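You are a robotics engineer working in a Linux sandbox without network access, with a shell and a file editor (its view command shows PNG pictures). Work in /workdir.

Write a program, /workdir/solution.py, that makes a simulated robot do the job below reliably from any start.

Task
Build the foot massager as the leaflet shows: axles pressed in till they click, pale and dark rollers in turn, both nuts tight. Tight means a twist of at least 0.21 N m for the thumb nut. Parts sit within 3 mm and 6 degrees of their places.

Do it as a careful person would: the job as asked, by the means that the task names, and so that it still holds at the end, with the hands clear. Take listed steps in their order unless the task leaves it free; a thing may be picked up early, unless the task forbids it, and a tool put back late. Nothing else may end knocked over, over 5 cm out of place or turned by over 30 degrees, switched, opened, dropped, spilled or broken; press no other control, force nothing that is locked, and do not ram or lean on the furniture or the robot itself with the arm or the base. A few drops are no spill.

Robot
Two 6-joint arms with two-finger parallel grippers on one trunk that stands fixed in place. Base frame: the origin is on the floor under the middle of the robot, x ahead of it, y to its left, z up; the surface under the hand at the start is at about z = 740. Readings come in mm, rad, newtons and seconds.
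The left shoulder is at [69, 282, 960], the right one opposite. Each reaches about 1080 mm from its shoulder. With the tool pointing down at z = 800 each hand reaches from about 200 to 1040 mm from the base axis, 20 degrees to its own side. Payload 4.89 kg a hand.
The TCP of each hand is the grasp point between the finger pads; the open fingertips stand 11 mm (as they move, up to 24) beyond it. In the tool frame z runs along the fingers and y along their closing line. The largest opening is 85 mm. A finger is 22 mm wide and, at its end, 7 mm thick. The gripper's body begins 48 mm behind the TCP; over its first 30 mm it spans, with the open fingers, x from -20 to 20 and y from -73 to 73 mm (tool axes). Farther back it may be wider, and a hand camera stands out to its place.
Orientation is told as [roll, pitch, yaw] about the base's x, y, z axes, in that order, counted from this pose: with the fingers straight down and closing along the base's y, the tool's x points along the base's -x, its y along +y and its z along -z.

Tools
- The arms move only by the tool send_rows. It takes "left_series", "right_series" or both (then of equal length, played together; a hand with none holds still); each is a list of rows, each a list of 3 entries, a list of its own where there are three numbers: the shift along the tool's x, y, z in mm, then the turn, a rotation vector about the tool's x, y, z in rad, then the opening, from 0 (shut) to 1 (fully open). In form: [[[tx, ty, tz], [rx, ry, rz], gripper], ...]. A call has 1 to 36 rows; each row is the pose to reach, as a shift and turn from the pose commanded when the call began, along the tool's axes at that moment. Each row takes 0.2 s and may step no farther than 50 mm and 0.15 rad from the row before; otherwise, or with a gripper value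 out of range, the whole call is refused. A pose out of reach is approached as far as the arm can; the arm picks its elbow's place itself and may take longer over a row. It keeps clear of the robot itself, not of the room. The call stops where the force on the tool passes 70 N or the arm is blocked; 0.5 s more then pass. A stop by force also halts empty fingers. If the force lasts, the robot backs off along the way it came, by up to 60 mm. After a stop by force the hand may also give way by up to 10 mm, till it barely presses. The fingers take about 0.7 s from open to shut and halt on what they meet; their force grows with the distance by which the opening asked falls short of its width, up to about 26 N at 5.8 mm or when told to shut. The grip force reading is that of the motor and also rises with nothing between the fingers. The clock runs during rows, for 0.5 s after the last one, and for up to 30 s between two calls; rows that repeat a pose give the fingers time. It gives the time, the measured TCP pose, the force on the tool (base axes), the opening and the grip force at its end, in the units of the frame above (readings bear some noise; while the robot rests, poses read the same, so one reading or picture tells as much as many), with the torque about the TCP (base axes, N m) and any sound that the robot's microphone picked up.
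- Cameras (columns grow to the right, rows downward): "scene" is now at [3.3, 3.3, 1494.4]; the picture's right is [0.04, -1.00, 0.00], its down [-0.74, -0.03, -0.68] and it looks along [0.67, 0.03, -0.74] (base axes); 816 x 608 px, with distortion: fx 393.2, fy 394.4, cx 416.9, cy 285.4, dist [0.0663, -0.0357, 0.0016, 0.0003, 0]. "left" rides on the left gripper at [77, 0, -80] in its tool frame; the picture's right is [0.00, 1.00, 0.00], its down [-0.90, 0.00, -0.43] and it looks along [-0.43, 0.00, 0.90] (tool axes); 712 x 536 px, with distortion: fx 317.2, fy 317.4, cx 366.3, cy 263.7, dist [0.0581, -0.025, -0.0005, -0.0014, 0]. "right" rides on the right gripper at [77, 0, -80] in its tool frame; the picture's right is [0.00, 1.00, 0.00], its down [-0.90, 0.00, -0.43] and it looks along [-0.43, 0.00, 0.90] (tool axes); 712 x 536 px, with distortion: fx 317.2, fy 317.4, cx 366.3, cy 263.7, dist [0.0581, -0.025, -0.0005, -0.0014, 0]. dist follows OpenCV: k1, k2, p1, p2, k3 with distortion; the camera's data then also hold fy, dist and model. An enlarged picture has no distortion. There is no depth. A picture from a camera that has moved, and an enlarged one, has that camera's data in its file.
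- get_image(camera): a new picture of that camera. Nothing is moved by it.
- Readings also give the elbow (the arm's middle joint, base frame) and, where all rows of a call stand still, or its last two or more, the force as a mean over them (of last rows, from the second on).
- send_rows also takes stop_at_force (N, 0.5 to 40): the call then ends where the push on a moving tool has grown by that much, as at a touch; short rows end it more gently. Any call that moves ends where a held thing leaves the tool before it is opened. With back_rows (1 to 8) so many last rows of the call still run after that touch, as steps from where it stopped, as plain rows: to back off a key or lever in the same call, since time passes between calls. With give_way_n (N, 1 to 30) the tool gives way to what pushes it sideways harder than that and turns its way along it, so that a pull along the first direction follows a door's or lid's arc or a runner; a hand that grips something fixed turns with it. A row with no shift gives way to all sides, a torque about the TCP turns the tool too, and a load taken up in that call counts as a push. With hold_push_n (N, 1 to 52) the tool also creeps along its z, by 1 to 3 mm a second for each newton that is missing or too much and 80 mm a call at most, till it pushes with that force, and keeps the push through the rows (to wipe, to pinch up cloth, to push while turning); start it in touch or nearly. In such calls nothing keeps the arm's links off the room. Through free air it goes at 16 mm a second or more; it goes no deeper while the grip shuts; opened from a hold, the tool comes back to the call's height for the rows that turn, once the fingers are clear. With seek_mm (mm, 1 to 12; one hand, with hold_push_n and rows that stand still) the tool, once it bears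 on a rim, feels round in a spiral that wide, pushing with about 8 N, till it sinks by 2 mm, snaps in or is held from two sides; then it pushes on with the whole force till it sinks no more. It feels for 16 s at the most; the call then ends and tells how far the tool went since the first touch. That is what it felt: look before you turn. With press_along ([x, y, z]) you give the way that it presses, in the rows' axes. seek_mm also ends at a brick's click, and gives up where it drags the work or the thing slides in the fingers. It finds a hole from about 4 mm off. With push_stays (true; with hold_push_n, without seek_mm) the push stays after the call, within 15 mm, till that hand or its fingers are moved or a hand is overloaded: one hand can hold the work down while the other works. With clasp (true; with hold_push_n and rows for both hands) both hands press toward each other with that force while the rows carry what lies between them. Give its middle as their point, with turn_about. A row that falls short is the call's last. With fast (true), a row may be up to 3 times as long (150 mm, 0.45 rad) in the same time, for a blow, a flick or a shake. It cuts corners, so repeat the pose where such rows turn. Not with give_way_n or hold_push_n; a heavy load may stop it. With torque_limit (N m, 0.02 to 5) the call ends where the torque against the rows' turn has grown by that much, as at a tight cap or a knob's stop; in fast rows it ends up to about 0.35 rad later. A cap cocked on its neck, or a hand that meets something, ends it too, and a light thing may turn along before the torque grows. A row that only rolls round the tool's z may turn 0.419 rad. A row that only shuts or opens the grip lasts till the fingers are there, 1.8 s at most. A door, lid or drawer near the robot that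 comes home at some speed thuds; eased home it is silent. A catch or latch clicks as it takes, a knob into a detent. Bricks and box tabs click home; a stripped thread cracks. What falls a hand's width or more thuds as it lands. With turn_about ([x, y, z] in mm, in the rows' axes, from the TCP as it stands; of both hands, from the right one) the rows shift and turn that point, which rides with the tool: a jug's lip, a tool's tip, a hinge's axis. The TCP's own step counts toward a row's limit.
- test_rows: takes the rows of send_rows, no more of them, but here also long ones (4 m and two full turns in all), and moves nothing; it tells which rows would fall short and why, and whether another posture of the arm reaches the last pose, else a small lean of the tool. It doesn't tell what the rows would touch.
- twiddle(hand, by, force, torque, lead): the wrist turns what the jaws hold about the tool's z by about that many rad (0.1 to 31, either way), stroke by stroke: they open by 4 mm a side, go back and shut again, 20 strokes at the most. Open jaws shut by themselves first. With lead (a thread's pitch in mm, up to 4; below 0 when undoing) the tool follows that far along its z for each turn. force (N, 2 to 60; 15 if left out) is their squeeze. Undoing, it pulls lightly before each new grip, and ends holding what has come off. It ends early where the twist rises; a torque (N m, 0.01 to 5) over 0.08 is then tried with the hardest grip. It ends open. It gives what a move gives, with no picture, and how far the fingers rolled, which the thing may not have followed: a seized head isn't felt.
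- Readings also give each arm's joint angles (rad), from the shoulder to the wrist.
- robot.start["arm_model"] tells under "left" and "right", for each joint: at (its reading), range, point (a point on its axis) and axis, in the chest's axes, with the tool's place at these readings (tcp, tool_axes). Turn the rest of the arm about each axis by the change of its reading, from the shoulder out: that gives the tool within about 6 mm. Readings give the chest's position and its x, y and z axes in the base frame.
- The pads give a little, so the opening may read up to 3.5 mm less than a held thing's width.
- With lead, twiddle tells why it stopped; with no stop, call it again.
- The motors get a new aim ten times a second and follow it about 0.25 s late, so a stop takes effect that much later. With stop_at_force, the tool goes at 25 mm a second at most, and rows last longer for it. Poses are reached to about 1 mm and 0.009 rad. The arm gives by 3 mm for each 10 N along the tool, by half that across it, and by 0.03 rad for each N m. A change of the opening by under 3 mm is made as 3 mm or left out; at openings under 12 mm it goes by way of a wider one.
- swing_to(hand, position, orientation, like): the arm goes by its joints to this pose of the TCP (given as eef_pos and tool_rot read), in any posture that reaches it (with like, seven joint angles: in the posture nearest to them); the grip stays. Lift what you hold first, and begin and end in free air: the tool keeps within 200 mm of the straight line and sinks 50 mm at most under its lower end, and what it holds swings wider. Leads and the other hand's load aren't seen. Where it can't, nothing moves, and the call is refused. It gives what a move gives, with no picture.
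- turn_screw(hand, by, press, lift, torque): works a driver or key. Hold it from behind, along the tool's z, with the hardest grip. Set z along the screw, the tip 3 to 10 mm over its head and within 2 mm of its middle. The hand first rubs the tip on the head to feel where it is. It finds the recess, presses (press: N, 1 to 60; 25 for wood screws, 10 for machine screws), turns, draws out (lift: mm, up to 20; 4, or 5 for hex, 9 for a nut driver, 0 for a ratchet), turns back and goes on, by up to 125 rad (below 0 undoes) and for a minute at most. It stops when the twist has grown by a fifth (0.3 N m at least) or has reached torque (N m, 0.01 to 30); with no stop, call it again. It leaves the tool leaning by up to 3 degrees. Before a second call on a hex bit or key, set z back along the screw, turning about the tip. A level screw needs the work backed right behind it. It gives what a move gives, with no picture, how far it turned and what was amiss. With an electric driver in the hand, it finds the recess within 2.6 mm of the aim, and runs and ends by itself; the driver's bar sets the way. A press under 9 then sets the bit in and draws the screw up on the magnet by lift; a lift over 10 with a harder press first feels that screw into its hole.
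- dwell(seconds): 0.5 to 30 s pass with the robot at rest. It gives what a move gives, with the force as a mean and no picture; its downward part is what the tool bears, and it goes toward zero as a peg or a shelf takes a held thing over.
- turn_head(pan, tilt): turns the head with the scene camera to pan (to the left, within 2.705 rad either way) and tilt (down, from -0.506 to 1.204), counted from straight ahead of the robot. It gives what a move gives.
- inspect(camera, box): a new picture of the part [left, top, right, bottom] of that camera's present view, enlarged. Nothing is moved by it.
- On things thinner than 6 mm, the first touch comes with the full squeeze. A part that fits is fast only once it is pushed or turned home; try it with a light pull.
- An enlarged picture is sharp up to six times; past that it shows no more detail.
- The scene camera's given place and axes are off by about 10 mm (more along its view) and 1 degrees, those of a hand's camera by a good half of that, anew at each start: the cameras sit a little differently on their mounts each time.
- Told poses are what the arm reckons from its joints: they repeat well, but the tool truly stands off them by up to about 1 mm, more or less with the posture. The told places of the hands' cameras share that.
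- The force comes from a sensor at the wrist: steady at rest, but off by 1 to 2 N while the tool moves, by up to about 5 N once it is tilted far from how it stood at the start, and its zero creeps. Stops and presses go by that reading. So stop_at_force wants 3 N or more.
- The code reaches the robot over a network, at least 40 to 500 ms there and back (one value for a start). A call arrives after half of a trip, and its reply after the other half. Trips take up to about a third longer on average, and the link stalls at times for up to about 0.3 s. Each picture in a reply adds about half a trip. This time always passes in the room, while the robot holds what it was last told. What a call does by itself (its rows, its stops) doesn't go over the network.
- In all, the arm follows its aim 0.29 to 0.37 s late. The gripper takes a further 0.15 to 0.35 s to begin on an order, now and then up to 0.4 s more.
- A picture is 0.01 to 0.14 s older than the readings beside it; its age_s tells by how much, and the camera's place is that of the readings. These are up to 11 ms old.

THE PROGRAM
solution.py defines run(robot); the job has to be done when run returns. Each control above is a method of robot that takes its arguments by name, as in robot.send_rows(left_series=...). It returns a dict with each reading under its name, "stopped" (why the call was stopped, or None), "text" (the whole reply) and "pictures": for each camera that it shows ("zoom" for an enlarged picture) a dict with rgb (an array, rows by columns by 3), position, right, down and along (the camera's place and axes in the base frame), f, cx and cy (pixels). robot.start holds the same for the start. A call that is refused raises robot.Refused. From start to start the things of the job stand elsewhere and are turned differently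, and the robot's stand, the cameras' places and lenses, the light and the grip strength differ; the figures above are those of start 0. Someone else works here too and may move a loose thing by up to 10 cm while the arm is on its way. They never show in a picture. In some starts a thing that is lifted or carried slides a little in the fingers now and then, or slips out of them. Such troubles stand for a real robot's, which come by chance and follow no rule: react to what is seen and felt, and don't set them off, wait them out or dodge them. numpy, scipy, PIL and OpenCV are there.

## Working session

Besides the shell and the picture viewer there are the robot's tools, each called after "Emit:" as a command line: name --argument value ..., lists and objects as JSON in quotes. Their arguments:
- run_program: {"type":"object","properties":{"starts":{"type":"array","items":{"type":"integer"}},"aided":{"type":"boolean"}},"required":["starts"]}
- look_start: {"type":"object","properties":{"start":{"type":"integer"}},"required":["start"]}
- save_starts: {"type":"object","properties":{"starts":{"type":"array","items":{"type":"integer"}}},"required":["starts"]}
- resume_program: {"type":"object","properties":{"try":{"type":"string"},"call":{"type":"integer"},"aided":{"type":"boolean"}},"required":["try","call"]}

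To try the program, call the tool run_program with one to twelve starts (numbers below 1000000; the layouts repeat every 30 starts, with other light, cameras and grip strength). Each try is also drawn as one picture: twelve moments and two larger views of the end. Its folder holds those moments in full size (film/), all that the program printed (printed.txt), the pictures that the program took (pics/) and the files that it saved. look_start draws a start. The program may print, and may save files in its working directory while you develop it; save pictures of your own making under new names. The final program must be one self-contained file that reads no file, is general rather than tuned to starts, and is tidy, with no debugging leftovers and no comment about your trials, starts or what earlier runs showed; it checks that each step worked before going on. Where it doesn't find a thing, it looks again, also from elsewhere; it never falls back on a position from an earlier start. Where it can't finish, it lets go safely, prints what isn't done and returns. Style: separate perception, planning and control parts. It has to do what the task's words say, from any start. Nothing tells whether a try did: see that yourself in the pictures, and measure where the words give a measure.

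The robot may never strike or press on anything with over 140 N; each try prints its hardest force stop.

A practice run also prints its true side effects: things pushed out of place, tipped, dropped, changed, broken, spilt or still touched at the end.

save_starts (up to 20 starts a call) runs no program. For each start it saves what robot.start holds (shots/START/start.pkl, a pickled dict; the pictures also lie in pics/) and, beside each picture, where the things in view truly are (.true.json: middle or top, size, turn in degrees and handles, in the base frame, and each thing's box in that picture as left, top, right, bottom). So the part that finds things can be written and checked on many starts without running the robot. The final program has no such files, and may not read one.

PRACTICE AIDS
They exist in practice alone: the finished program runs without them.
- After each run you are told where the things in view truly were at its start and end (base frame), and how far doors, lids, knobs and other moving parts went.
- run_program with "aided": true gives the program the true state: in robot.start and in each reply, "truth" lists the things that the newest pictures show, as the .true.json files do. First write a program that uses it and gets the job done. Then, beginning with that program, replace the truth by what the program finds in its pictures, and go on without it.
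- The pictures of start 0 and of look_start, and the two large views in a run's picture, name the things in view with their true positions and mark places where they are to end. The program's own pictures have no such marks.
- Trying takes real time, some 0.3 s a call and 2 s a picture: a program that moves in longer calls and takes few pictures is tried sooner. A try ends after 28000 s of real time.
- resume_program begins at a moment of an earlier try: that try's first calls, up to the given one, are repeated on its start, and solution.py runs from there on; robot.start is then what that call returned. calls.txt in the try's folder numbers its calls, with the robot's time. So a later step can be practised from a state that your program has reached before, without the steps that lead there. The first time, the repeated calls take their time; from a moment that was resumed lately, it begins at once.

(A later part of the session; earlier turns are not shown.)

```bash
cd /workdir; cat dev/p3_planning.py
```

```text
# ======================================================================================================
# Planning
# ======================================================================================================

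SKY = TABLE + RAIL_HEIGHT + ROD_TOP + NUT.length + 12.0     # over everything but the leaflet
LOW = BOARD + 28.0                                          # the least height at which a part is carried
ROOMY, TIGHT = 10.0, 2.5                                    # gaps round the gripper: all it wants, the least it needs
STEEPEST = np.radians(57.0)                                 # the tool's largest lean
JAW_MARGIN = 14.0                                           # how much wider than a part the jaws open to take it
APPROACH = 45.0                                             # how far from a grasp the hand stops to look


@dataclass
class Scene:
    """What is known of the table."""
    middle: np.ndarray
    rail: Pose
    ground: Ground = None
    leaflet: np.ndarray = field(default_factory=lambda: np.zeros((0, 3)))   # points on it
    stands: list = field(default_factory=list)      # points on each of the boards' pegs and sockets
    loose: list = field(default_factory=list)       # parts
    built: list = field(default_factory=list)       # seats
    refuted: list = field(default_factory=list)     # parts that a close look didn't find

    def side_of(self, point):
        return LEFT if point[1] > self.middle[1] else RIGHT

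    def missing(self, kind):
        return kind.count - sum(thing.kind is kind for thing in self.loose + self.built)

    def stacked(self):
        """The scene as it will be, at the least, once the rollers and sleeves are on."""
        seats = [seat for seat in leaflet_steps() if seat in self.built or seat.kind not in (COVER, NUT)]
        return replace(self, built=seats)

    def pieces(self):
        things = [(self.rail, assembly_shape(self.built))] + [(part.pose, part.kind.shape) for part in self.loose]
        return [pose @ piece for pose, shape in things for piece in shape.pieces()]

    def obstacles(self, without=None):
        return np.vstack([self.rail @ assembly_shape(self.built).surface(), self.leaflet, *self.stands]
                         + [part.surface() for part in self.loose if part is not without])

    def allows(self, part):
        """Whether a loose part can be there: on the table, not in the leaflet, not on a rod, not sought in vain."""
        place, spine = part.pose.p, part.pose @ (span(part.kind.length / 2, 4.0)[:, None] * Z)
        posts = self.rail @ np.outer(AXLE_SEATS + ROD_SEATS, X)
        return (self.ground.contains(place[None])[0] and cdist(spine, self.leaflet).min(initial=np.inf) > 5.7
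                and cdist([place[:2]], posts[:, :2]).min() > 8.0
                and all(np.linalg.norm(other.pose.p - place) > 8.0 for other in self.refuted))


class Checker:
    """Tests poses of one hand against the scene as it is now."""

    def __init__(self, scene, side, without=None):
        self.side = side
        self.points = scene.obstacles(without)
        self.tree = cKDTree(self.points)
        self.ground = scene.ground

    def gap(self, tools, opening, limit=ROOMY):
        """The least gap between hand or wrist and the obstacles, up to `limit`; below zero where they meet."""
        low, high = gripper_boxes(opening).transpose(1, 0, 2)[:, :, None]
        least = limit
        for tool in tools:
            local = tool.inverse() @ self.points
            local = local[((local > low.min(0) - limit) & (local < high.max(0) + limit)).all(1)]
            balls = wrist_balls(self.side, tool)
            wrist = min(self.tree.query(balls)[0].min(), balls[:, 2].min() - BOARD) - WRIST_RADIUS
            least = min(np.maximum(low - local, local - high).max(2).min(initial=least), wrist)
            if least < TIGHT:
                break
        return least

    def passes(self, tool, opening, load, margin=18.0):
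        """Whether the hand and its load, given as points in the tool frame, are well clear of everything."""
        return min([self.gap([tool], opening, margin), *self.tree.query(tool @ load)[0]]) >= margin

    def off_the_floor(self, tool, kind):
        """The same pose, raised if the fingers would touch the table or a board while they work on a part."""
        points = tool @ np.vstack(gripper_points(kind.width + JAW_MARGIN) + gripper_points(kind.width))
        return tool.shifted(max(0.0, 1.5 - (points[:, 2] - self.ground.floor(points)).min()) * Z)


def strain(side, tool):
    """How awkward a pose is for the arm; infinite where it can't reach or turn that far."""
    twist = abs(tool_yaw(side, tool) - arm_plane(side, tool)[1])
    if twist > 2.8 or any((within_reach(side, pose).p != pose.p).any() for pose in (tool, tool.backed(APPROACH))):
        return np.inf
    return 0.3 * twist ** 2 + 3.0 * (np.pi - tool.tilt)


def way_out(tool):
    """Poses on the way by which open fingers leave a part, or come to it: along the tool, then upright."""
    clear = tool.backed(APPROACH)
    return [tool.backed(by) for by in (0.0, 15.0, 30.0)] + [clear.shifted(up * Z) for up in (0.0, 35.0, 70.0)]


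def pitch_of(grip):
    """The angle about the closing line between the fingers and a held part; above 0 its top leans to the camera."""
    return float(np.arctan2(grip.axis[0], -grip.axis[2]))


def fits_seat(kind, grip):
    """Whether a part held like this can go to its seat without being taken anew."""
    if kind.slender:
        pad = grip.inverse() @ (fingertip(kind.width) * Z)
        return -STEEPEST < pitch_of(grip) < 0.3 and pad[2] > kind.length / 2 - 45.0
    pitch, offset = {COVER: (0.3, 25.0), NUT: (0.1, 3.0)}.get(kind, (0.3, 7.0))
    return abs(pitch_of(grip)) < pitch and abs(grip.p[0]) < offset


def tipping(kind, grip):
    """The tool's pitch that sets a held part down, as nearly upright as can be, and the part's tilt then."""
    gripper = np.vstack(gripper_points(kind.width + JAW_MARGIN))
    surface, pitch = grip @ kind.shape.surface(), pitch_of(grip)
    tilts = {AXLE: (90,), SLEEVE: (90, 0), COVER: (0,)}.get(kind, (0, 10, 20, 90, 180))
    for tilt in np.radians(tilts):
        for lean in sorted((wrap(pitch - tilt), wrap(pitch + tilt)), key=abs):
            up = (POINTING_DOWN @ turn(Y * lean))[2]
            if abs(lean) < STEEPEST and (surface @ up).min() - (gripper @ up).min() < 5.0:
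                return lean, tilt
    return None


@dataclass
class Grasp:
    part: Part
    side: int
    grip: Pose      # the part in the tool frame
    direct: bool    # whether it leads straight on to the seat
    cost: float

    @property
    def tool(self):
        return self.part.pose @ self.grip.inverse()


def holds(kind, straight):
    """Poses of the tool in a part's frame with the fingertips 6 mm past a point of it: straight on, or all others."""
    if kind is COVER:
        points, rolls = [(x, 0.0, 1.0) for x in (0, 15, -15, 60, -60, 90, -90, 118, -118)], (0.0, np.pi)
    else:
        heights = (kind.length / 2 - 20.0, 0.0) if kind.slender else (0.5,)
        points, rolls = [(0.0, 0.0, z) for z in heights], np.arange(24) * np.pi / 12
    pitches = np.radians([0] + [sign * angle for angle in (20, 35, 45, 55, 70, 90, 125, 145, 179) for sign in (1, -1)])
    for point in points:
        for roll in rolls:
            for pitch in pitches:
                if straight == (pitch == 0 and point in points[:3 if kind is COVER else 1]):
                    axes = turn(Z * roll) @ POINTING_DOWN @ turn(Y * pitch)
                    yield Pose(point, axes).backed(fingertip(kind.width) - 6.0)


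def bite(kind, grip):
    """How long a stretch of the part's side lies between the pads."""
    local = grip @ (span(kind.length / 2 - 1.0, 1.0)[:, None] * Z)
    return int(((np.abs(local[:, 0]) < 11.0) & (local[:, 2] < fingertip(kind.width))).sum())


def plan_grasps(scene, part, side, straight, leads_to_seat):
    """The grasps of a loose part that touch nothing else and lead on to its seat or to a better way of lying."""
    kind, checker = part.kind, Checker(scene, side, without=part)
    opening, lying = kind.width + JAW_MARGIN, part.pose.tilt > 1.2
    ends = (np.eye(3), turn(Y * np.pi))[:2 if kind.reversible and lying else 1]
    grasps = []
    for tool in (part.pose @ Pose(R=end) @ hold for hold in holds(kind, straight) for end in ends):
        if np.pi - tool.tilt > STEEPEST or abs(tool.R[2, 1]) > (0.1 if lying else 0.8) or strain(side, tool) == np.inf:
            continue
        height, tool = tool.p[2], checker.off_the_floor(tool, kind)
        grip = upright_grip(kind, tool.inverse() @ part.pose)
        if kind is not COVER and bite(kind, grip) < 8:
            continue
        gap = checker.gap(way_out(tool) + [tool.shifted(up * Z) for up in (25, 60)], opening)
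        if gap < TIGHT:
            continue
        cost = strain(side, tool) + 0.3 * (tool.p[2] - height) + np.linalg.norm(tool.p - scene.rail.p) / 200
        direct = leads_to_seat(side, grip)
        if not direct:
            way_down = tipping(kind, grip)
            if way_down is None:
                continue
            cost += 15.0 + 10.0 * way_down[1] + 0.03 * abs(grip.p[0])
        elif kind is COVER:
            cost += 0.3 * abs(grip.p[0])
        grasps.append(Grasp(part, side, tool.inverse() @ part.pose, direct, cost + ROOMY - gap))
    return grasps


def too_close(scene, cover, side):
    """Whether the drilled rail lies where the stack of rollers will leave no room for a hand to take it."""
    checker = Checker(replace(scene.stacked(), loose=[]), side)
    gaps = [checker.gap(way_out(cover.pose @ hold), RAIL_WIDTH + JAW_MARGIN) for hold in holds(COVER, straight=True)]
    return max(gaps) < 5.0


def upright_grip(kind, grip):
    """The same grip; of a part whose ends are alike, the end toward the palm counts as its top."""
    return grip @ Pose(R=turn(Y * np.pi)) if kind.reversible and grip.axis[2] > 0 else grip


def plan_set_down(scene, side, kind, grip, near, taker):
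    """Poses of the tool that leave a held part on bare table where the hand `taker` gets it easily, best first."""
    lean, tilt = tipping(kind, grip) or (0.0, np.pi)
    checker, room = Checker(scene.stacked(), side), scene.ground.room
    surface = grip @ kind.shape.surface()
    beside = cKDTree(checker.points[checker.points[:, 2] < SKY][:, :2])
    spots = scene.middle[:2] + lattice(np.arange(-220.0, 160.0, 10.0), span(560.0, 10.0))
    stretch = cdist(spots, [shoulder(side)[:2], shoulder(taker)[:2]]).max(1)
    spots = spots[(room(spots) > kind.width / 2 + 20.0) & (stretch < 830.0)]
    wish = np.linalg.norm(spots - near.p[:2], axis=1) + 3.0 * np.maximum(0.0, 110.0 - beside.query(spots)[0])
    wish += 2.0 * np.maximum(0.0, 70.0 - room(spots)) * (kind is not COVER)
    plans = []
    for index in np.argsort(wish)[:400]:
        for yaw in tool_yaw(side, near) + (span(0.3, 0.1) if kind is COVER else np.arange(12) * np.pi / 6):
            axes = turn(Z * yaw) @ POINTING_DOWN @ turn(Y * lean)
            tool = Pose([*(spots[index] - (axes @ grip.p)[:2]), TABLE - (surface @ axes[2]).min()], axes)
            footprint = tool @ surface
            if room(footprint).min() < 10.0 or beside.query(footprint[:, :2])[0].min() < 10.0:
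                continue
            tool = checker.off_the_floor(tool, kind)
            again = Pose((tool @ grip).p + 18.0 * Z, turn(Z * yaw) @ POINTING_DOWN)
            cost = wish[index] / 30 + strain(side, tool) - 4.0 * side * (tool @ grip).axis[1]
            cost += 4.0 * abs(yaw - tool_yaw(side, near)) * (kind is COVER)
            if cost < np.inf and checker.gap(way_out(tool) + [again], kind.width + JAW_MARGIN) > 6.0:
                plans.append((cost, tool))
        if len(plans) > 20:
            break
    return [tool for _, tool in sorted(plans, key=lambda plan: plan[0])]


def seating_pose(seat, rail, grip, axes):
    """The tool's pose with the held part in its seat, turned as little as possible from the given axes."""
    axes = swing(axes @ grip.axis, rail.axis) @ axes
    if seat.kind is COVER:
        axes = turn(Z * wrap(2 * (rail.heading - Pose(R=axes @ grip.R).heading)) / 2) @ axes
    return Pose((rail @ seat.pose).p - axes @ grip.p, axes)


def viewing_pose(seat, seated):
    """A pose over the seat from which the camera sees past the held part to where it goes."""
    level = unit(seated.R[:, 1] * (1, 1, 0))
    if seat.kind is COVER:
        return seated.shifted((seat.stroke + 25.0) * Z - 75.0 * np.sign(level[0]) * level)
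    toward_camera = unit(seated.R[:, 0] * (1, 1, 0))
    return seated.shifted((seat.stroke + 28.0) * Z - (15.0 if seat.kind.slender else 28.0) * toward_camera)


@dataclass
class Placement:
    seated: Pose
    short: float    # how far over its seat the part has to be let go, for the hand's sake
    cost: float


def plan_placements(scene, side, seat, grip):
    """The ways to bring a held part into its seat, best first."""
    kind, checker = seat.kind, Checker(scene, side)
    opening = kind.width + 8.0
    along = scene.rail.heading + np.arange(2 if kind is COVER else 24) * np.pi / (1 if kind is COVER else 12)
    plans = []
    for yaw in along:
        seated = seating_pose(seat, scene.rail, grip, turn(Z * yaw) @ POINTING_DOWN @ turn(Y * pitch_of(grip)))
        if strain(side, seated) == np.inf:
            continue
        gap, short = checker.gap([viewing_pose(seat, seated)], opening), None
        for lift in np.arange(seat.stroke + 10.0, -4.0, -4.0).clip(0.0):
            here = checker.gap([seated.shifted(lift * Z)], opening)
            if min(gap, here) < TIGHT:
                break
            gap, short = min(gap, here), lift
        if short is None or short > (seat.stroke - 25.0 if kind in (PALE, DARK) else 0.0):
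            continue
        gap = min(gap, checker.gap(way_out(seated.shifted(short * Z)), opening))
        if gap >= TIGHT:
            skew = abs(seated.R[:, 1] @ scene.rail.R[:, 0])
            plans.append(Placement(seated, short, strain(side, seated) + 0.3 * short + ROOMY - gap + 4.0 * skew ** 2))
    return sorted(plans, key=lambda plan: plan.cost)


def seat_test(scene, seat):
    """A function that tells whether a hand can bring a part, held in some grip, into the seat."""
    known = {}

    def leads_to_seat(side, grip):
        key = (side, round(10 * pitch_of(grip)), *np.round(grip.p / 4))
        if key not in known:
            known[key] = fits_seat(seat.kind, grip) and bool(plan_placements(scene, side, seat, grip))
        return known[key]

    return leads_to_seat


def steadying_poses(rail, side):
    """Grips across the end of the drilled rail on a hand's own side, leaning away from the other hand."""
    outward, yaw = side * rail.R[:, 0], rail.heading + np.pi * (side == LEFT)
    pad = rail @ (side * 112.0, 0.0, COVER_TOP - RAIL_HEIGHT / 2)
    return [Pose(pad, tool_axes(yaw, -np.cos(lean) * Z - np.sin(lean) * outward)).backed(fingertip(RAIL_WIDTH) - 6.0)
            for lean in (0.3, 0.15, 0.0)]


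def turning_pose(rail, seat, height, yaw):
    """The tool's pose for turning a nut whose middle is at that height."""
    middle = rail @ seat.pose
    return Pose((*middle.p[:2], max(height, middle.p[2])), tool_axes(yaw)).backed(fingertip(NUT.width) - 7.0)


def line(side, start, end, step=45.0, angle=0.14):
    """Poses from one to another, no farther apart than a row may step."""
    first, last = tool_yaw(side, start), tool_yaw(side, end)
    tilt = turn_vector(swing(start.axis, end.axis))
    count = int(np.ceil(max(np.linalg.norm(end.p - start.p) / step,
                            (abs(last - first) + 1.6 * np.linalg.norm(tilt)) / angle, 1.0)))
    return [Pose(start.p + t * (end.p - start.p), tool_axes(first + t * (last - first), turn(t * tilt) @ start.axis))
            for t in np.arange(1, count + 1) / count]


def route(scene, side, start, goal, opening, load):
    """Corners of a way up and across to a place over the goal. `load` is what is held, as points in the tool frame.

    An empty hand goes over everything. A load is carried no higher than need be, so that it can't fall far.
    """
    checker, floor = Checker(scene, side), LOW if len(load) else SKY
    bulk = np.vstack(gripper_points(0.0) + gripper_points(FULL_OPENING) + [load])
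    way = [start] + line(side, start, Pose([*goal.p[:2], start.p[2]], goal.R), step=25.0)
    needed = []
    for tool in way:
        hang = -min((bulk @ tool.R[2]).min(), wrist_balls(side, tool)[:, 2].min() - tool.p[2] - WRIST_RADIUS)
        heights = np.arange(floor, SKY + 110.0, 12.0) + hang
        blocked = [not checker.passes(tool.at_height(z), opening, load) for z in heights[:-1]]
        needed.append(heights[np.flatnonzero([True] + blocked)[-1]])
    needed[-1] = max(needed[-1], goal.p[2])
    corners, height = [], start.p[2]
    for index, tool in enumerate(way[:-1]):
        if max(needed[index:index + 2]) > height + 1.0:
            corners += [tool.at_height(height)] if index else []
            height = max(needed[index:index + 4]) if len(load) else max(needed)
            corners.append(tool.at_height(height))
    return corners + [goal.at_height(height)]


def calibration_poses(middle):
    return [Pose(middle + (x, 0.0, z), tool_axes(yaw, turn(Y * pitch) @ -Z)) for x, z, yaw, pitch in
            ((40, 210, 0.0, 0.0), (0, 210, 1.2, 0.0), (0, 230, 0.0, 0.35), (0, 210, -1.2, 0.0))]


def survey_poses(middle, side, wide):
    """Where a hand looks from to see its half of the table; a wide survey adds the far corners."""
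    places = [(40, 130, 280, 0.0), (160, 300, 290, 0.0), (130, 450, 270, -0.9), (10, 440, 270, 0.0)]
    if wide:
        places += [(-90, 400, 260, 0.0), (-70, 90, 260, 0.0), (60, 0, 280, -1.3), (250, 420, 300, 0.0)]
    return [Pose(middle + (x, side * y, z), tool_axes(side * yaw)) for x, y, z, yaw in places]


def parking_pose(middle, side):
    return Pose((450.0, middle[1] + side * 480.0, 1050.0), tool_axes(0.0))
```

```bash
cd /workdir; cat dev/p4_control.py
```

```text
# ======================================================================================================
# Control
# ======================================================================================================

THREAD_PITCH = 1.25


class Setback(Exception):
    """A step went otherwise than planned."""


class Arm:
    """One arm with its gripper and camera.

    Rows count from the pose last commanded, which the robot doesn't tell. `aim` follows it by dead reckoning
    and is drawn toward `tool`, the pose in which the latest picture was taken.
    """

    def __init__(self, robot, side):
        self.robot, self.side = robot, side
        self.name = "left" if side == LEFT else "right"
        self.reply = robot.start
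        self.opening = FULL_OPENING
        self.held = None            # a Part whose pose is in the tool frame
        self.sounds = ""
        self.correction = Pose()
        self.mounts = []
        self.reset_aim()

    def reading(self, name):
        return np.array(self.reply[f"{self.name}_{name}"])

    def measured(self):
        axes = Rotation.from_euler("xyz", self.reading("tool_rot")).as_matrix() @ POINTING_DOWN
        return Pose(self.reading("eef_pos"), axes)

    def reset_aim(self):
        self.aim = self.tool = self.measured()
        self.sightings = 1

    def load(self):
        return self.held.surface() if self.held else np.zeros((0, 3))

    # ------------------------------------------------------------------------------------------ pictures

    def view_of(self, picture):
        """A picture of this hand's camera as a view with the gripper masked."""
        view = View(picture, self.correction)
        mount = self.measured().inverse() @ view.told
        self.mounts.append(np.r_[mount.p, turn_vector(mount.R)])
        mount = np.median(self.mounts, axis=0)
        self.tool = view.told @ Pose(mount[:3], turn(mount[3:])).inverse()
        view.cover(self.tool @ box for box in gripper_points(float(self.reading("width")))[:9])
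        return view

    def look(self):
        view = self.view_of(self.robot.get_image(camera=self.name)["pictures"][self.name])
        self.sightings += 1
        shift, twist = self.tool.p - self.aim.p, turn_vector(self.tool.R @ self.aim.R.T)
        gain = 1.0 if np.linalg.norm(shift) > 1.5 else 0.5
        self.aim = Pose(self.aim.p + gain * shift, turn(max(1 / self.sightings, 0.15) * twist) @ self.aim.R)
        return view

    def look_closely(self, view, points):
        """An enlarged picture of the part of the present view that shows the points."""
        pixels = view.project(points)
        size = np.minimum(view.size, view.size * max(((np.ptp(pixels, axis=0) + 16) / view.size).max(), 1 / 5))
        corner = np.clip((pixels.min(0) + pixels.max(0) - size) / 2, 0, view.size - size)
        box = [int(value) for value in (*corner, *(corner + size))]
        return self.view_of(self.robot.inspect(camera=self.name, box=box)["pictures"]["zoom"])

    # --------------------------------------------------------------------------------------------- moves

    def _rows(self, poses):
        steps = [self.aim.inverse() @ pose for pose in poses]
        return {f"{self.name}_series": [[step.p.tolist(), turn_vector(step.R).tolist(), self.opening / FULL_OPENING]
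                                        for step in steps]}

    def _path(self, corners, step=45.0):
        poses = [self.aim]
        for corner in corners:
            for pose in line(self.side, poses[-1], corner, step) + [corner]:
                poses += line(self.side, poses[-1], within_reach(self.side, pose), step + 4.0, 0.148)
        return poses[1:]

    def _order(self, control, **arguments):
        """Calls one of the robot's controls. Returns why it stopped early, or None."""
        try:
            self.reply = getattr(self.robot, control)(**arguments)
        except self.robot.Refused as refusal:
            self.reply = self.robot.dwell(seconds=0.5)
            self.reset_aim()
            raise Setback(str(refusal)) from refusal
        self.sounds += str(self.reply.get("heard", ""))
        return self.reply["stopped"]

    def _follow(self, poses, **options):
        """Sends poses in as few calls as may be. Returns why the robot stopped early, or None."""
        while poses:
            turned = np.cumsum([np.linalg.norm(turn_vector(a.R.T @ b.R)) for a, b in zip([self.aim] + poses, poses)])
            count = min(36, int((turned < 2.9).sum()))
            stop = self._order("send_rows", **self._rows(poses[:count]), **options)
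            if stop:
                return stop
            self.aim, poses = poses[count - 1], poses[count:]
        return None

    def check_hold(self):
        if self.held and self.opening == 0 and abs(self.reading("width") - self.held.kind.width) > 4.0:
            name, self.held = self.held.kind.name, None
            raise Setback(f"the {name} is not in the hand")

    def reaches(self, *corners):
        path = self._path(corners, step=150.0)
        return "every row is in reach" in self.robot.test_rows(**self._rows(path[::-(1 + len(path) // 20)][::-1]))

    def move(self, *corners):
        """Goes through free air."""
        if not corners:
            return
        stop = self._follow(self._path(corners))
        if stop or np.linalg.norm(self.measured().p - self.aim.p) > 8.0:
            self.reset_aim()
            self.check_hold()
            raise Setback(f"the {self.name} hand was held up: {stop or 'out of reach'}")
        self.check_hold()

    def feel(self, goal, force=6.0, step=5.0):
        """Goes slowly straight to a pose and stops at a touch. Returns how far short of it the hand is."""
        start = self.aim
        stop = self._follow(self._path([goal], step), stop_at_force=force)
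        if stop:
            way = unit(goal.p - start.p)
            self.aim = goal.shifted(way * ((self.measured().p - goal.p) @ way))
            if "as much as was asked" not in stop:
                self.reset_aim()
                self.set_jaws(self.opening)
        self.check_hold()
        return float(np.linalg.norm(goal.p - self.aim.p)) if stop else 0.0

    def set_jaws(self, opening):
        self.opening = min(opening, FULL_OPENING)
        if self._follow([self.aim]):
            self.reset_aim()

    def let_go(self):
        """Opens the jaws a little and draws them off what they were round."""
        self.held = None
        self.set_jaws(max(self.opening, float(self.reading("width")) + 9.0))
        self.move(self.aim.backed(APPROACH))

    def seek(self):
        """Feels round in a small spiral until the held part sinks into place."""
        self._order("send_rows", **self._rows([self.aim] * 3), hold_push_n=8.0, seek_mm=3.0)
        self.reset_aim()
        self.check_hold()

    def twiddle(self, torque):
        """Screws the nut between the jaws down by two strokes; they end open. Returns whether the twist stopped it."""
        self.held = None
        stop = self._order("twiddle", hand=self.name, by=4.9, force=15.0, torque=torque, lead=THREAD_PITCH)
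        self.reset_aim()
        self.opening = float(self.reading("width"))
        return bool(stop)

    def resists(self, torque):
        """Whether what is between the jaws bears that twist within a small turn."""
        self.set_jaws(0.0)
        stop = self._follow([self.aim @ Pose(R=turn(Z * a)) for a in np.arange(1, 16) * 0.02], torque_limit=torque)
        self.reset_aim()
        return "torque grew" in (stop or "")
```

```bash
cd /workdir; cat dev/p5_job.py
```

```text
# ======================================================================================================
# The job
# ======================================================================================================

ATTEMPTS = 12
TIGHTENING_TORQUE, PROOF_TORQUE = 0.32, 0.27    # N m; a nut counts as tight from 0.21


class Job:
    def __init__(self, robot):
        self.robot = robot
        self.arms = {side: Arm(robot, side) for side in (RIGHT, LEFT)}
        self.first_views = [arm.view_of(robot.start["pictures"][arm.name]) for arm in self.arms.values()]
        self.scene = None
        self.working = None     # the arm whose turn it is
        self.out = set()        # the sides whose arms are out over the table
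        self.secured = set()    # axles that have clicked and nuts that are tight
        self.setbacks = 0       # in the present step
        self.dice = np.random.default_rng(0)

    def ranked(self, plans):
        """Plans with the cheapest first; after setbacks chance has a say, so that another way gets its turn."""
        return sorted(plans, key=lambda plan: plan.cost + min(self.setbacks, 4) * self.dice.random())

    # ------------------------------------------------------------------------------------- getting about

    def take_turn(self, side):
        """Gives the table to one arm; the other one parks."""
        if -side in self.out:
            self.park(self.arms[-side])
        self.out.add(side)
        self.working = self.arms[side]
        return self.working

    def park(self, arm):
        self.travel(arm, parking_pose(self.scene.middle, arm.side), FULL_OPENING)
        self.out.discard(arm.side)

    def way_to(self, arm, goal):
        opening = arm.held.kind.width if arm.held else FULL_OPENING
        return route(self.scene, arm.side, arm.aim, goal, opening, arm.load())

    def travel(self, arm, goal, opening=None):
        """Up, across, and carefully down to a pose; the jaws change on the way across."""
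        corners = self.way_to(arm, goal)
        if arm.held:
            corners.insert(0, arm.aim.shifted(np.clip(corners[0].p[2] - arm.aim.p[2], 0.0, 14.0) * Z))
        if opening is not None and opening != arm.opening:
            arm.move(*corners[:-1])
            corners, arm.opening = corners[-1:], opening
        arm.move(*corners)
        if arm.aim.p[2] > goal.p[2] + 1.0 and arm.feel(goal) > 0.0:
            raise Setback("something was in the hand's way")

    def can_travel(self, arm, goal, *further):
        return arm.reaches(*self.way_to(arm, goal), goal, *further)

    # ------------------------------------------------------------------------------------ looking around

    def find_rails(self):
        """Rough poses of the rod rail and the drilled rail, seen from where the hands start or from elsewhere."""
        shapes = (ROD_RAIL, DRILLED_RAIL)
        views, self.first_views = self.first_views, []
        matches = [find_rail(shape, views) for shape in shapes]
        for side, x, y in ((RIGHT, 600.0, -60.0), (RIGHT, 720.0, -140.0), (LEFT, 600.0, 120.0), (LEFT, 720.0, 200.0)):
            if min(match.support for match in matches) > 0.7:
                break
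            for arm, goal in ((self.arms[-side], parking_pose(np.zeros(3), -side)),
                              (self.arms[side], Pose((x, y, 1080.0), tool_axes(0.0)))):
                arm.move(arm.aim.at_height(goal.p[2]), goal)
            views = [self.arms[side].look()]
            matches = [max(match, find_rail(shape, views), key=lambda m: m.support)
                       for shape, match in zip(shapes, matches)]
        if min(match.support for match in matches) < 0.5:
            raise Setback("the rails are not to be seen")
        return [match.pose for match in matches]

    def get_bearings(self):
        """Finds the rails, measures on them how each camera sits, and finds the loose parts."""
        rail, cover = self.find_rails()
        rail = rail if rail.R[1, 0] > 0 else rail @ Pose(R=turn(Z * np.pi))
        middle = np.array([*(rail.p + cover.p)[:2] / 2, TABLE])
        self.scene = scene = Scene(middle, rail)
        self.out, views = {LEFT, RIGHT}, {}
        for side in (RIGHT, LEFT):
            arm, sights = self.take_turn(side), []
            for pose in calibration_poses(middle):
                self.travel(arm, pose)
                sights.append(arm.look())
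            for _ in range(2):
                correction, (scene.rail, cover), misfit = calibrate(
                    sights, [(ROD_RAIL, ROD_RAIL_HOLES, scene.rail), (DRILLED_RAIL, DRILLED_RAIL_HOLES, cover)])
            if misfit > 0.6:
                raise Setback(f"the {arm.name} camera's pictures of the rails disagree")
            arm.correction = correction
            views[side] = self.photograph(side, wide=False)
        scene.loose = [Part(COVER, cover.shifted(-RAIL_HEIGHT / 2 * Z))]
        scene.leaflet = find_leaflet([(shots[0], shots[k]) for shots in views.values() for k in (1, 3)])
        scene.ground = Ground(middle, sum(views.values(), []))
        self.find_loose(views)
        scene.stands = [STANDS[part.kind].surface() + (*part.pose.p[:2], BOARD)
                        for part in scene.loose if part.kind in STANDS and part.pose.tilt < 0.1]

    def photograph(self, side, wide):
        arm, views = self.take_turn(side), []
        for pose in survey_poses(self.scene.middle, side, wide):
            self.travel(arm, pose, FULL_OPENING)
            views.append(arm.look())
        return views

    def find_loose(self, views):
        """Adds to the scene those of the missing parts that show in each side's views."""
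        scene, all_views = self.scene, sum(views.values(), [])
        for view in all_views:
            view.colour_map(None)
            view.cover(scene.pieces())
        if scene.missing(COVER):
            match = find_rail(DRILLED_RAIL, all_views)
            if match.support > 0.6:
                scene.loose.append(Part(COVER, match.pose.shifted(-RAIL_HEIGHT / 2 * Z)))
                for view in all_views:
                    view.cover(scene.pieces())
        spots = scene.middle[:2] + lattice(np.arange(-260.0, 440.0, 2.0), span(680.0, 2.0))
        spots, y = spots[scene.ground.contains(spots)], scene.middle[1]
        searches = [(shots, spots[side * (spots[:, 1] - y) > -40.0]) for side, shots in views.items()]
        for upright, kind in product((True, False), KINDS):
            if scene.missing(kind):
                wanted = scene.missing(kind)
                scene.loose += find_parts(kind, searches, upright and kind is not NUT, wanted, scene.allows)
        for side, shots in views.items():
            scene.ground.update(shots, (y, y + 700.0 * side))

    def take_stock(self, seat):
        """Looks the table over anew, ever more widely, until every part is accounted for."""
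        scene, first = self.scene, self.working.side
        for side, wide in ((first, False), (-first, False), (-first, True), (first, True)):
            views = self.photograph(side, wide)
            seated = self.check_seat(seat, views[0])
            scene.loose = [part for part in scene.loose
                           if part.kind is not COVER and scene.side_of(part.pose.p) != side]
            self.find_loose({side: views})
            if seated and seat not in scene.built and scene.missing(seat.kind):
                scene.built.append(seat)
            if not any(scene.missing(kind) for kind in (*KINDS, COVER)):
                return
        scene.refuted.clear()

    def check_seat(self, seat, view):
        """Finds the assembly again, and returns the pose of the part in that seat, or None if it is empty."""
        scene = self.scene
        others = [other for other in scene.built if other != seat]
        rail = track_assembly(others + [seat], scene.rail, [view]) or track_assembly(others, scene.rail, [view])
        scene.rail = rail or scene.rail
        return find_seated(seat, others, scene.rail, [view])

    # ------------------------------------------------------------------------------------ handling parts

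    def choose_grasp(self, seat):
        """The best grasp in reach of any loose part for a seat; the arm at work goes on if it can."""
        kind, leads_to_seat = seat.kind, seat_test(self.scene, seat)
        parts = [part for part in self.scene.loose if part.kind is kind]
        grasps = []
        for straight in (True, False):
            for part, side in product(parts, self.arms):
                for grasp in plan_grasps(self.scene, part, side, straight, leads_to_seat):
                    grasp.cost += 5.0 * (side != self.working.side) + 6.0 * (side != self.scene.side_of(part.pose.p))
                    grasps.append(grasp)
            for grasp in self.ranked(grasp for grasp in grasps if grasp.direct or not straight)[:25]:
                if self.can_travel(self.take_turn(grasp.side), grasp.tool.backed(APPROACH), grasp.tool):
                    return grasp
        raise Setback(f"no {kind.name} can be taken" if parts else f"no {kind.name} is to be seen")

    def pick(self, grasp):
        """Takes a loose part, after a last look at it."""
        arm, part, kind = self.working, grasp.part, grasp.part.kind
        self.travel(arm, grasp.tool.backed(APPROACH), kind.width + JAW_MARGIN)
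        seen = confirm_part(part, arm.look())
        if seen is None:
            self.scene.loose.remove(part)
            self.scene.refuted.append(part)
            raise Setback(f"the {kind.name} is no longer where it was")
        part.pose = seen
        tool = Checker(self.scene, arm.side).off_the_floor(grasp.tool, kind)
        arm.move(tool.backed(APPROACH - 15.0))
        if arm.feel(tool) > 3.0:
            raise Setback(f"the fingers met something on their way to the {kind.name}")
        arm.set_jaws(0.0)
        self.scene.loose.remove(part)
        grip = upright_grip(kind, arm.aim.inverse() @ part.pose)
        arm.held = Part(kind, Pose(grip.p * (1, 0, 1), swing(grip.axis, unit(grip.axis * (1, 0, 1))) @ grip.R))
        arm.check_hold()

    def set_down(self, arm, taker):
        """Leaves the held part on bare table, as nearly upright as the grip allows; failing that, where it is."""
        kind, grip = arm.held.kind, arm.held.pose
        plans = plan_set_down(self.scene, arm.side, kind, grip, arm.aim, taker)[:12]
        tool = next((tool for tool in plans if self.can_travel(arm, tool.shifted(12.0 * Z), tool)), None)
        if tool is None:
            tool = arm.aim.shifted((TABLE - (arm.aim @ arm.load())[:, 2].min()) * Z)
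        else:
            self.travel(arm, tool.shifted(12.0 * Z))
        arm.feel(tool.shifted(-1.5 * Z), force=4.0, step=2.5)
        pose = arm.aim @ grip
        if kind is not COVER:
            pose = resting_pose(kind, Pose(pose.p, swing(Z, Z if pose.tilt < 0.45 else pose.axis)))
        arm.let_go()
        self.scene.loose.append(Part(kind, pose.shifted((TABLE - (pose @ kind.shape.surface())[:, 2].min()) * Z)))

    def make_room(self, seat):
        """Lays the drilled rail aside if it would be hard to get at later."""
        if any(part.kind is COVER and too_close(self.scene, part, self.working.side) for part in self.scene.loose):
            self.pick(self.choose_grasp(seat))
            self.set_down(self.working, self.working.side)

    def measure(self, seat):
        """Measures the held part and the assembly in the same pictures."""
        arm, scene, held = self.working, self.scene, self.working.held
        views = [arm.look()]
        if seat.kind is not COVER:
            mouth = scene.rail @ (seat.pose.p + (seat.stroke - seat.kind.length / 2) * Z)
            around = mouth + lattice((-14.0, 14.0), (-14.0, 14.0), [0.0])
            views.append(arm.look_closely(views[0], np.vstack([arm.tool @ held.surface(), around])))
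        match = locate_held(held.kind, held.pose, arm.tool, views)
        if match.support < 0.4:
            raise Setback(f"the {held.kind.name} doesn't sit in the hand as it should")
        held.pose = arm.tool.inverse() @ match.pose
        for view in views:
            view.cover(match.pose @ piece for piece in held.kind.shape.pieces())
        rail = track_assembly(scene.built, scene.rail, views)
        if rail is None:
            raise Setback("the rod rail is not where it was")
        scene.rail = rail

    def line_up(self, seat):
        """Brings the held part over its seat, in line with it. Returns the seated pose to command, and the plan."""
        arm, scene = self.working, self.scene
        plan = None
        for _ in range(5):
            if not fits_seat(seat.kind, arm.held.pose):
                raise Setback(f"the {seat.kind.name} has shifted in the fingers")
            if plan is None:
                plans = self.ranked(plan_placements(scene, arm.side, seat, arm.held.pose))[:8]
                plan = next((p for p in plans if self.can_travel(arm, viewing_pose(seat, p.seated), p.seated)), None)
                if plan is None:
                    raise Setback(f"the hand can't get at the place of the {seat}")
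                self.travel(arm, viewing_pose(seat, plan.seated))
            self.measure(seat)
            wanted = seating_pose(seat, scene.rail, arm.held.pose, arm.tool.R)
            error = turn_vector(wanted.R @ arm.tool.R.T)
            if np.linalg.norm(wanted.p - plan.seated.p) > 20.0 or np.linalg.norm(error) > 0.15:
                plan = None
            elif np.linalg.norm(error) > (0.012 if seat.kind.slender else 0.005 if seat.kind is COVER else 0.04):
                arm.move(viewing_pose(seat, Pose(wanted.p, turn(error) @ arm.aim.R)))
            else:
                foot = arm.held.pose @ (-seat.kind.length / 2 * Z)
                return Pose(wanted @ foot - arm.tool.R @ foot, arm.aim.R), plan
        raise Setback(f"the {seat.kind.name} won't line up")

    def insert(self, seat):
        """Puts the held part into its seat and lets it go. An axle is pressed in, a nut started on its thread."""
        arm, kind = self.working, seat.kind
        for _ in range(3):
            seated, plan = self.line_up(seat)
            start = seated.shifted((seat.stroke + 8.0) * Z)
            arm.move(*([start.at_height(arm.aim.p[2])] if kind is COVER else []), start)
            arm.sounds = ""
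            arm.feel(seated.shifted((plan.short or -3.0) * Z), force=7.0, step=2.5 if seat.stroke < 35.0 else 5.0)
            deep_enough = seated.p[2] + plan.short + (10.5 if kind is NUT else 4.0)
            if arm.aim.p[2] > deep_enough and kind in (AXLE, SLEEVE, COVER):
                arm.seek()
            if arm.aim.p[2] <= deep_enough:
                break
            arm.move(arm.aim.at_height(start.p[2]))
        else:
            raise Setback(f"the {seat} won't go in")
        if kind is AXLE:
            arm.feel(arm.aim.at_height(seated.p[2] - 16.0), force=30.0, step=2.0)
            if "snap" in arm.sounds:
                self.secured.add(seat)
        elif kind is NUT:
            arm.twiddle(torque=0.06)
        arm.let_go()

    def fill(self, seat):
        """Fetches a part for a seat. One that lies wrong, or is for the other hand, goes by way of the table."""
        for _ in range(5):
            self.pick(self.choose_grasp(seat))
            arm, leads_to_seat = self.working, seat_test(self.scene, seat)
            if leads_to_seat(arm.side, arm.held.pose):
                self.insert(seat)
                if not self.check_seat(seat, arm.look()):
                    raise Setback(f"the {seat} doesn't show in its place")
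                self.scene.built.append(seat)
                return
            plain_grip = next(holds(seat.kind, straight=True)).inverse()
            self.set_down(arm, arm.side if leads_to_seat(arm.side, plain_grip) else -arm.side)
        raise Setback(f"the {seat.kind.name} can't be taken the right way")

    # ---------------------------------------------------------------------------------- making parts fast

    def press_home(self, seat):
        """Presses on an axle that wasn't heard to click, with the shut fingertips and twice the force it takes."""
        arm, rail = self.working, self.scene.rail
        top = Pose(rail @ (seat.x, 0.0, AXLE_TOP), tool_axes(rail.heading + np.pi * (arm.side == LEFT)))
        top = top.backed(fingertip(0.0))
        self.travel(arm, top.backed(25.0), 0.0)
        arm.sounds = ""
        arm.feel(top.backed(-25.0), force=40.0, step=2.0)
        flush = abs(arm.measured().p[2] - top.p[2]) < 2.0
        arm.move(top.backed(25.0))
        if "snap" not in arm.sounds and not flush:
            raise Setback(f"the {seat} doesn't click")

    def steady_frame(self, arm, seat):
        """Takes hold of the drilled rail's end, so that the frame can't turn along with the far nut."""
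        def best_hold():
            checker = Checker(self.scene, arm.side)
            return max(steadying_poses(self.scene.rail, arm.side),
                       key=lambda tool: (strain(arm.side, tool) < np.inf, checker.gap(way_out(tool), opening, 5.0)))

        opening = RAIL_WIDTH + JAW_MARGIN
        for _ in range(3):
            self.travel(arm, best_hold().backed(APPROACH), opening)
            self.check_seat(seat, arm.look())
            if np.linalg.norm(best_hold().backed(APPROACH).p - arm.aim.p) < 5.0:
                break
        hold = best_hold()
        arm.move(hold.backed(APPROACH - 10.0))
        if arm.feel(hold) > 3.0:
            raise Setback("the fingers met something on their way to the frame")
        arm.set_jaws(0.0)
        if abs(arm.reading("width") - RAIL_WIDTH) > 4.0:
            raise Setback("the frame is not in the hand")

    def tighten(self, seat):
        """One hand steadies the frame while the other screws a nut down, and then tries its twist."""
        side = LEFT if seat.x > 0 else RIGHT
        self.steady_frame(self.take_turn(-side), seat)
        arm = self.working = self.arms[side]
        self.out.add(side)
        scene, yaw = self.scene, self.scene.rail.heading + np.pi * (side == LEFT)
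        self.travel(arm, turning_pose(scene.rail, seat, 0.0, yaw).backed(APPROACH), NUT.width + JAW_MARGIN)
        nut = self.check_seat(seat, arm.look())
        if nut is None:
            scene.built.remove(seat)
            raise Setback(f"the {seat} is not on its rod")
        grip = turning_pose(scene.rail, seat, nut.p[2], yaw)
        arm.move(grip.backed(25.0))
        if arm.feel(grip) > 3.0:
            raise Setback(f"the fingers met something on their way to the {seat}")
        for _ in range(12):
            if arm.twiddle(TIGHTENING_TORQUE):
                break
            middle = arm.aim.backed(7.0 - fingertip(NUT.width)).p[2]
            arm.move(turning_pose(scene.rail, seat, middle, tool_yaw(side, arm.aim)))
        tight = arm.resists(PROOF_TORQUE)
        arm.let_go()
        nut = self.check_seat(seat, arm.look())
        self.arms[-side].let_go()
        if not tight or nut is None or (scene.rail.inverse() @ nut.p)[2] > seat.z + 2.5:
            raise Setback(f"the {seat} is not tight")

    # ----------------------------------------------------------------------------------- the whole task

    def is_done(self, seat):
        return seat in (self.secured if seat.kind in (AXLE, NUT) else self.scene.built if self.scene else ())

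    def complete(self, seat):
        if seat not in self.scene.built:
            self.fill(seat)
        if not self.is_done(seat):
            (self.press_home if seat.kind is AXLE else self.tighten)(seat)
            self.secured.add(seat)

    def free_hands(self):
        """Puts down or lets go whatever the hands have, and draws them back."""
        for arm in (self.arms[side] for side in self.out):
            if arm.held:
                self.set_down(arm, arm.side)
            elif arm.aim.p[2] < SKY + 20.0:
                arm.let_go()

    def recover(self, seat):
        self.free_hands()
        self.take_stock(seat)

    def withdraw(self):
        self.free_hands()
        for side in list(self.out):
            self.park(self.arms[side])

    def keep_trying(self, step, remedy=None):
        """Runs a step until it works, with a remedy after each setback. Returns whether it did."""
        for attempt in range(ATTEMPTS):
            self.setbacks = attempt
            try:
                if attempt and remedy:
                    remedy()
                step()
                return True
            except (Setback, self.robot.Refused) as setback:
                print(f"Setback: {setback}.")
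        return False

    def run(self):
        seats = leaflet_steps()
        cover = next(seat for seat in seats if seat.kind is COVER)
        if self.keep_trying(self.get_bearings):
            self.keep_trying(partial(self.make_room, cover), partial(self.recover, cover))
            for seat in seats:
                if not self.keep_trying(partial(self.complete, seat), partial(self.recover, seat)):
                    break
        undone = [str(seat) for seat in seats if not self.is_done(seat)]
        if not self.keep_trying(self.withdraw):
            undone.append("drawing the hands clear")
        print(f"Not done: {', '.join(undone)}." if undone else "The foot massager is built and both nuts are tight.")


def run(robot):
    Job(robot).run()
```

```bash
cd /workdir; cat dev/m2.py; cat dev/ed.py; cat dev/mock.py | head -80; cat dev/t4.py
```

```text
ATTEMPTS = 6
def main(job):
    job.keep_trying(job.get_bearings)
    for seat in leaflet_steps()[15:]:
        job.keep_trying(lambda: job.complete(seat), lambda: job.recover(seat))
    job.withdraw()
def sub(f,a,b):
    s=open(f).read(); assert s.count(a)==1,(f,a,s.count(a)); open(f,'w').write(s.replace(a,b))
def block(f,start,end,new):
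    s=open(f).read(); i=s.index(start); j=s.index(end,i) if end else len(s); open(f,'w').write(s[:i]+new+s[j:])
P1,P2,P3,P4,P5=['/workdir/dev/'+f for f in ('p1_geometry.py','p2_perception.py','p3_planning.py','p4_control.py','p5_job.py')]
"""kinematic dry run of the planning with perfect perception"""
exec(open('/workdir/dev/t4.py').read())
class Reply(dict):
    def __contains__(s,k): return k=='every row is in reach' or dict.__contains__(s,k)
class Mock:
    class Refused(Exception): pass
    def __init__(s,job): s.job=job; s.pose={a.name:a.aim for a in job.arms.values()}; s.width={'left':85,'right':85}; s.grip=0; s.notes=[]; s.skip=None; s.rows=0
    def reply(s,stop=None):
        r=Reply(stopped=stop,heard='snap')
        for n,p in s.pose.items(): r[n+'_eef_pos']=p.p; r[n+'_tool_rot']=Rotation.from_matrix(p.R@POINTING_DOWN).as_euler('xyz'); r[n+'_width']=s.width[n]
        return r
    def test_rows(s,**k): return Reply()
    def send_rows(s,**k):
        n='left' if 'left_series' in k else 'right'; base=s.pose[n]; arm=s.job.arms[LEFT if n=='left' else RIGHT]
        if 'torque_limit' in k: return s.reply('torque grew')
        ch=Checker(s.job.scene,arm.side,without=s.skip); prev=Pose()
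        for t,r,g in k[n+'_series']:
            step=Pose(t,turn(r)); assert np.linalg.norm(step.p-prev.p)<50 and np.linalg.norm(turn_vector(prev.R.T@step.R))<.15; prev=step; s.rows+=1
            s.pose[n]=base@step; s.width[n]=g*85 or s.grip
            if not s.tight:
                gap=ch.gap([s.pose[n]],s.width[n],5.)
                if gap<1: s.notes.append(f'gap {gap:.0f} {s.step} at {s.pose[n].p.round()}')
        return s.reply()
    def twiddle(s,hand,torque,**k): s.width[hand]=46; return s.reply('twist' if torque>.1 else None)
Arm.look=lambda s:None
def _oo(s,*a): pass
Arm.check_hold=_oo
confirm_part=lambda part,view:part.pose
def _measure(s,seat): s.working.tool=s.working.aim
Job.measure=_measure
Job.check_seat=lambda s,seat,view:s.scene.rail@seat.pose
_pick=Job.pick
def _pick2(s,g):
    s.robot.grip=g.part.kind.width; s.robot.skip=g.part; _pick(s,g); s.robot.log.append(f"{'LR'[g.side<0]}{np.degrees(pitch_of(s.working.held.pose)):.0f}".replace('-0','').rstrip('0') if abs(pitch_of(s.working.held.pose))<.01 else f"{'LR'[g.side<0]}{np.degrees(pitch_of(s.working.held.pose)):.0f}")
Job.pick=_pick2
_sd=Job.set_down
def _sd2(s,arm,taker): _sd(s,arm,taker); s.robot.skip=s.scene.loose[-1]; s.robot.log.append(f'v{s.scene.loose[-1].pose.p[:2].round().astype(int).tolist()}')
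Job.set_down=_sd2
_ti=Job.tighten
def _ti2(s,seat):
    s.robot.grip=RAIL_WIDTH; s.robot.tight=True; _ti(s,seat); s.robot.tight=False
Job.tighten=_ti2
def dry(run,shift=(0,0),rail=None,edit=None,seats=slice(None)):
    job,V=survey(run); sc=job.scene; sc.loose=[p for p in sc.loose if p.kind is COVER]; sc.ground=Ground(sc.middle,sum(V.values(),[]))
    cache=f'/workdir/v/{run}.scene'
    if os.path.exists(cache): sc.loose,sc.ground.__dict__=[(Part(KIND_BY_NAME[n],Pose(p,R))) for n,p,R in pickle.load(open(cache,'rb'))[0]],pickle.load(open(cache,'rb'))[1]
    else: job.find_loose(V); pickle.dump(([(p.kind.name,p.pose.p,p.pose.R) for p in sc.loose],sc.ground.__dict__),open(cache,'wb'))
    d=np.array([*shift,0.]); sc.middle=sc.middle+d; sc.rail=sc.rail.shifted(d); sc.leaflet=sc.leaflet+d; sc.stands=[p+d for p in sc.stands]
    for p in sc.loose: p.pose=p.pose.shifted(d)
    g=sc.ground; g.xs=g.xs+d[0]; g.ys=g.ys+d[1]; g.spots=g.spots+d[:2]
    if rail: sc.rail=Pose(sc.rail.p+(*rail[:2],0),turn(Z*np.radians(rail[2])))
    if edit: edit(sc)
    job.robot=m=Mock(job); m.tight=False; m.log=[]
    for a in job.arms.values(): a.robot=m; a.reply=m.reply()
    t=time.time(); S=leaflet_steps(); sc.built=S[:seats.start or 0]
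    for s in sc.built: sc.loose.remove([p for p in sc.loose if p.kind is s.kind][-1])
    m.step='room'
    if not seats.start: job.make_room(S[17])
    for seat in S[seats]:
        m.step=str(seat); m.log.append('|')
        try: job.complete(seat)
        except Setback as e: m.log.append(f'FAIL {seat}: {e}'); break
    print(run,shift,sc.rail.p.round(),round(np.degrees(sc.rail.heading)),f'{time.time()-t:.0f}s',''.join(m.log),*sorted(set(m.notes))[:4],flush=True)
    return job
"""offline access to a run's pictures: shots(run) -> list of dict(call, view, zoom, job, after)"""
import sys,os,re,json,glob,pickle,time
D='/workdir/dev/'
exec(''.join(open(D+f).read() for f in ('p1_geometry.py','p2_perception.py','p3_planning.py','p4_control.py','p5_job.py')))
np.set_printoptions(precision=2,suppress=True,linewidth=190)
sys.path.insert(0,'/workdir'); from montage import montage
KIND_BY_NAME = {k.name: k for k in KINDS + (COVER,)}
class _U(pickle.Unpickler):
    def persistent_load(s, pid): return KIND_BY_NAME[pid[1]] if pid[0] == 'kind' else globals()[pid[1]] if pid[0] == 'class' else None
def restore(run,call): return _U(open(f'/workdir/runs/{run}/state/{call}.pkl','rb')).load()
def pic(f):
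    d=json.load(open(f[:-4]+'.json')); d['rgb']=cv2.imread(f)[:,:,::-1].copy(); return d
def index(run):
    """call -> (file, zoom file, width, hand, next log word)"""
    files=sorted(glob.glob(f'/workdir/runs/{run}/pics/*.png'),key=lambda f:int(os.path.basename(f).split('_')[0]))
    files=[f for f in files if not os.path.basename(f).startswith('000') and 'scene' not in f]
    if not os.path.exists(f'/workdir/runs/{run}/pics/000_left.png'): files=files[1:]
    L=open(f'/workdir/runs/{run}/log.txt').read().split('\n'); w={'l':85.,'r':85.}; out={}; k=0; h='r'
    for i,l in enumerate(L):
        m=re.match(r'  #\d+ [\d.]+ \w+ (l|r) .* w ([\d.]+)',l)
        if m: h=m[1]; w[h]=float(m[2])
        m=re.match(r'  #(\d+) look',l)
        if m and k<len(files):
            f=files[k]; k+=1; z=None
            if k<len(files) and 'zoom' in files[k]: z=files[k]; k+=1
            hand='left' if 'left' in f else 'right'
            out[int(m[1])]=(f,z,w[hand[0]],hand,(L[i+1].split() or [''])[0])
    return out
def state_at(run,call):
    cs=sorted(int(os.path.basename(f)[:-4]) for f in glob.glob(f'/workdir/runs/{run}/state/*.pkl'))
    return restore(run,max([c for c in cs if c<call] or cs[:1]))
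def view(job,f,width,hand):
    arm=job.arms[LEFT if hand=='left' else RIGHT]; v=View(pic(f),arm.correction); m=np.median(arm.mounts,axis=0)
    v.tool=v.told@Pose(m[:3],turn(m[3:])).inverse(); v.cover(v.tool@b for b in gripper_points(width)[:9]); return v
def draw(v,items,scale=1):
    im=v.rgb[:,:,::-1].copy(); im[v.free==0]=im[v.free==0]//2+np.array([60,0,0],np.uint8)
    im=cv2.resize(im,None,fx=scale,fy=scale,interpolation=cv2.INTER_CUBIC)
    for shape,pose in items:
        p,u,n,s,sl=v.outline(shape,pose)
        if not len(u): continue
        off,st=v.crossings(u,n,s,2.5); hit=(st*(np.abs(off)<np.maximum(.9,.4*np.linalg.norm(sl,axis=1,keepdims=True)))).max(1)
        for q,h in zip(u,hit): cv2.circle(im,tuple(np.round((q+.5)*scale-.5).astype(int).tolist()),1,(0,255,0) if h>.5 else (0,0,255),-1)
    return im
def survey(run):
    I=index(run); first=min(int(os.path.basename(f)[:-4]) for f in glob.glob(f'/workdir/runs/{run}/state/*.pkl'))
    job=restore(run,first); cs=[c for c in sorted(I) if c<=first]
    return job,{side:[view(job,I[c][0],85,h) for c in cs if I[c][3]==h][-4:] for side,h in ((RIGHT,'right'),(LEFT,'left'))}
_restore=restore
def restore(run,call):
    job=_restore(run,call); sc=job.scene
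    if hasattr(sc,'fixed'):
        f=sc.fixed; n=0
        while np.isclose(f[-1-n,2],(748,759,759,770),atol=.01).any() or (np.isclose(f[-1-n,2]-748,np.r_[np.linspace(0,22,4),np.linspace(0,11,3)],atol=.01).any()): n+=1
        sc.leaflet,sc.stands=f[:len(f)-n],[f[len(f)-n:]]; del sc.fixed
    if not hasattr(sc,'refuted'): sc.refuted=[]
    job.setbacks=0; job.dice=np.random.default_rng(0)
    return job
```

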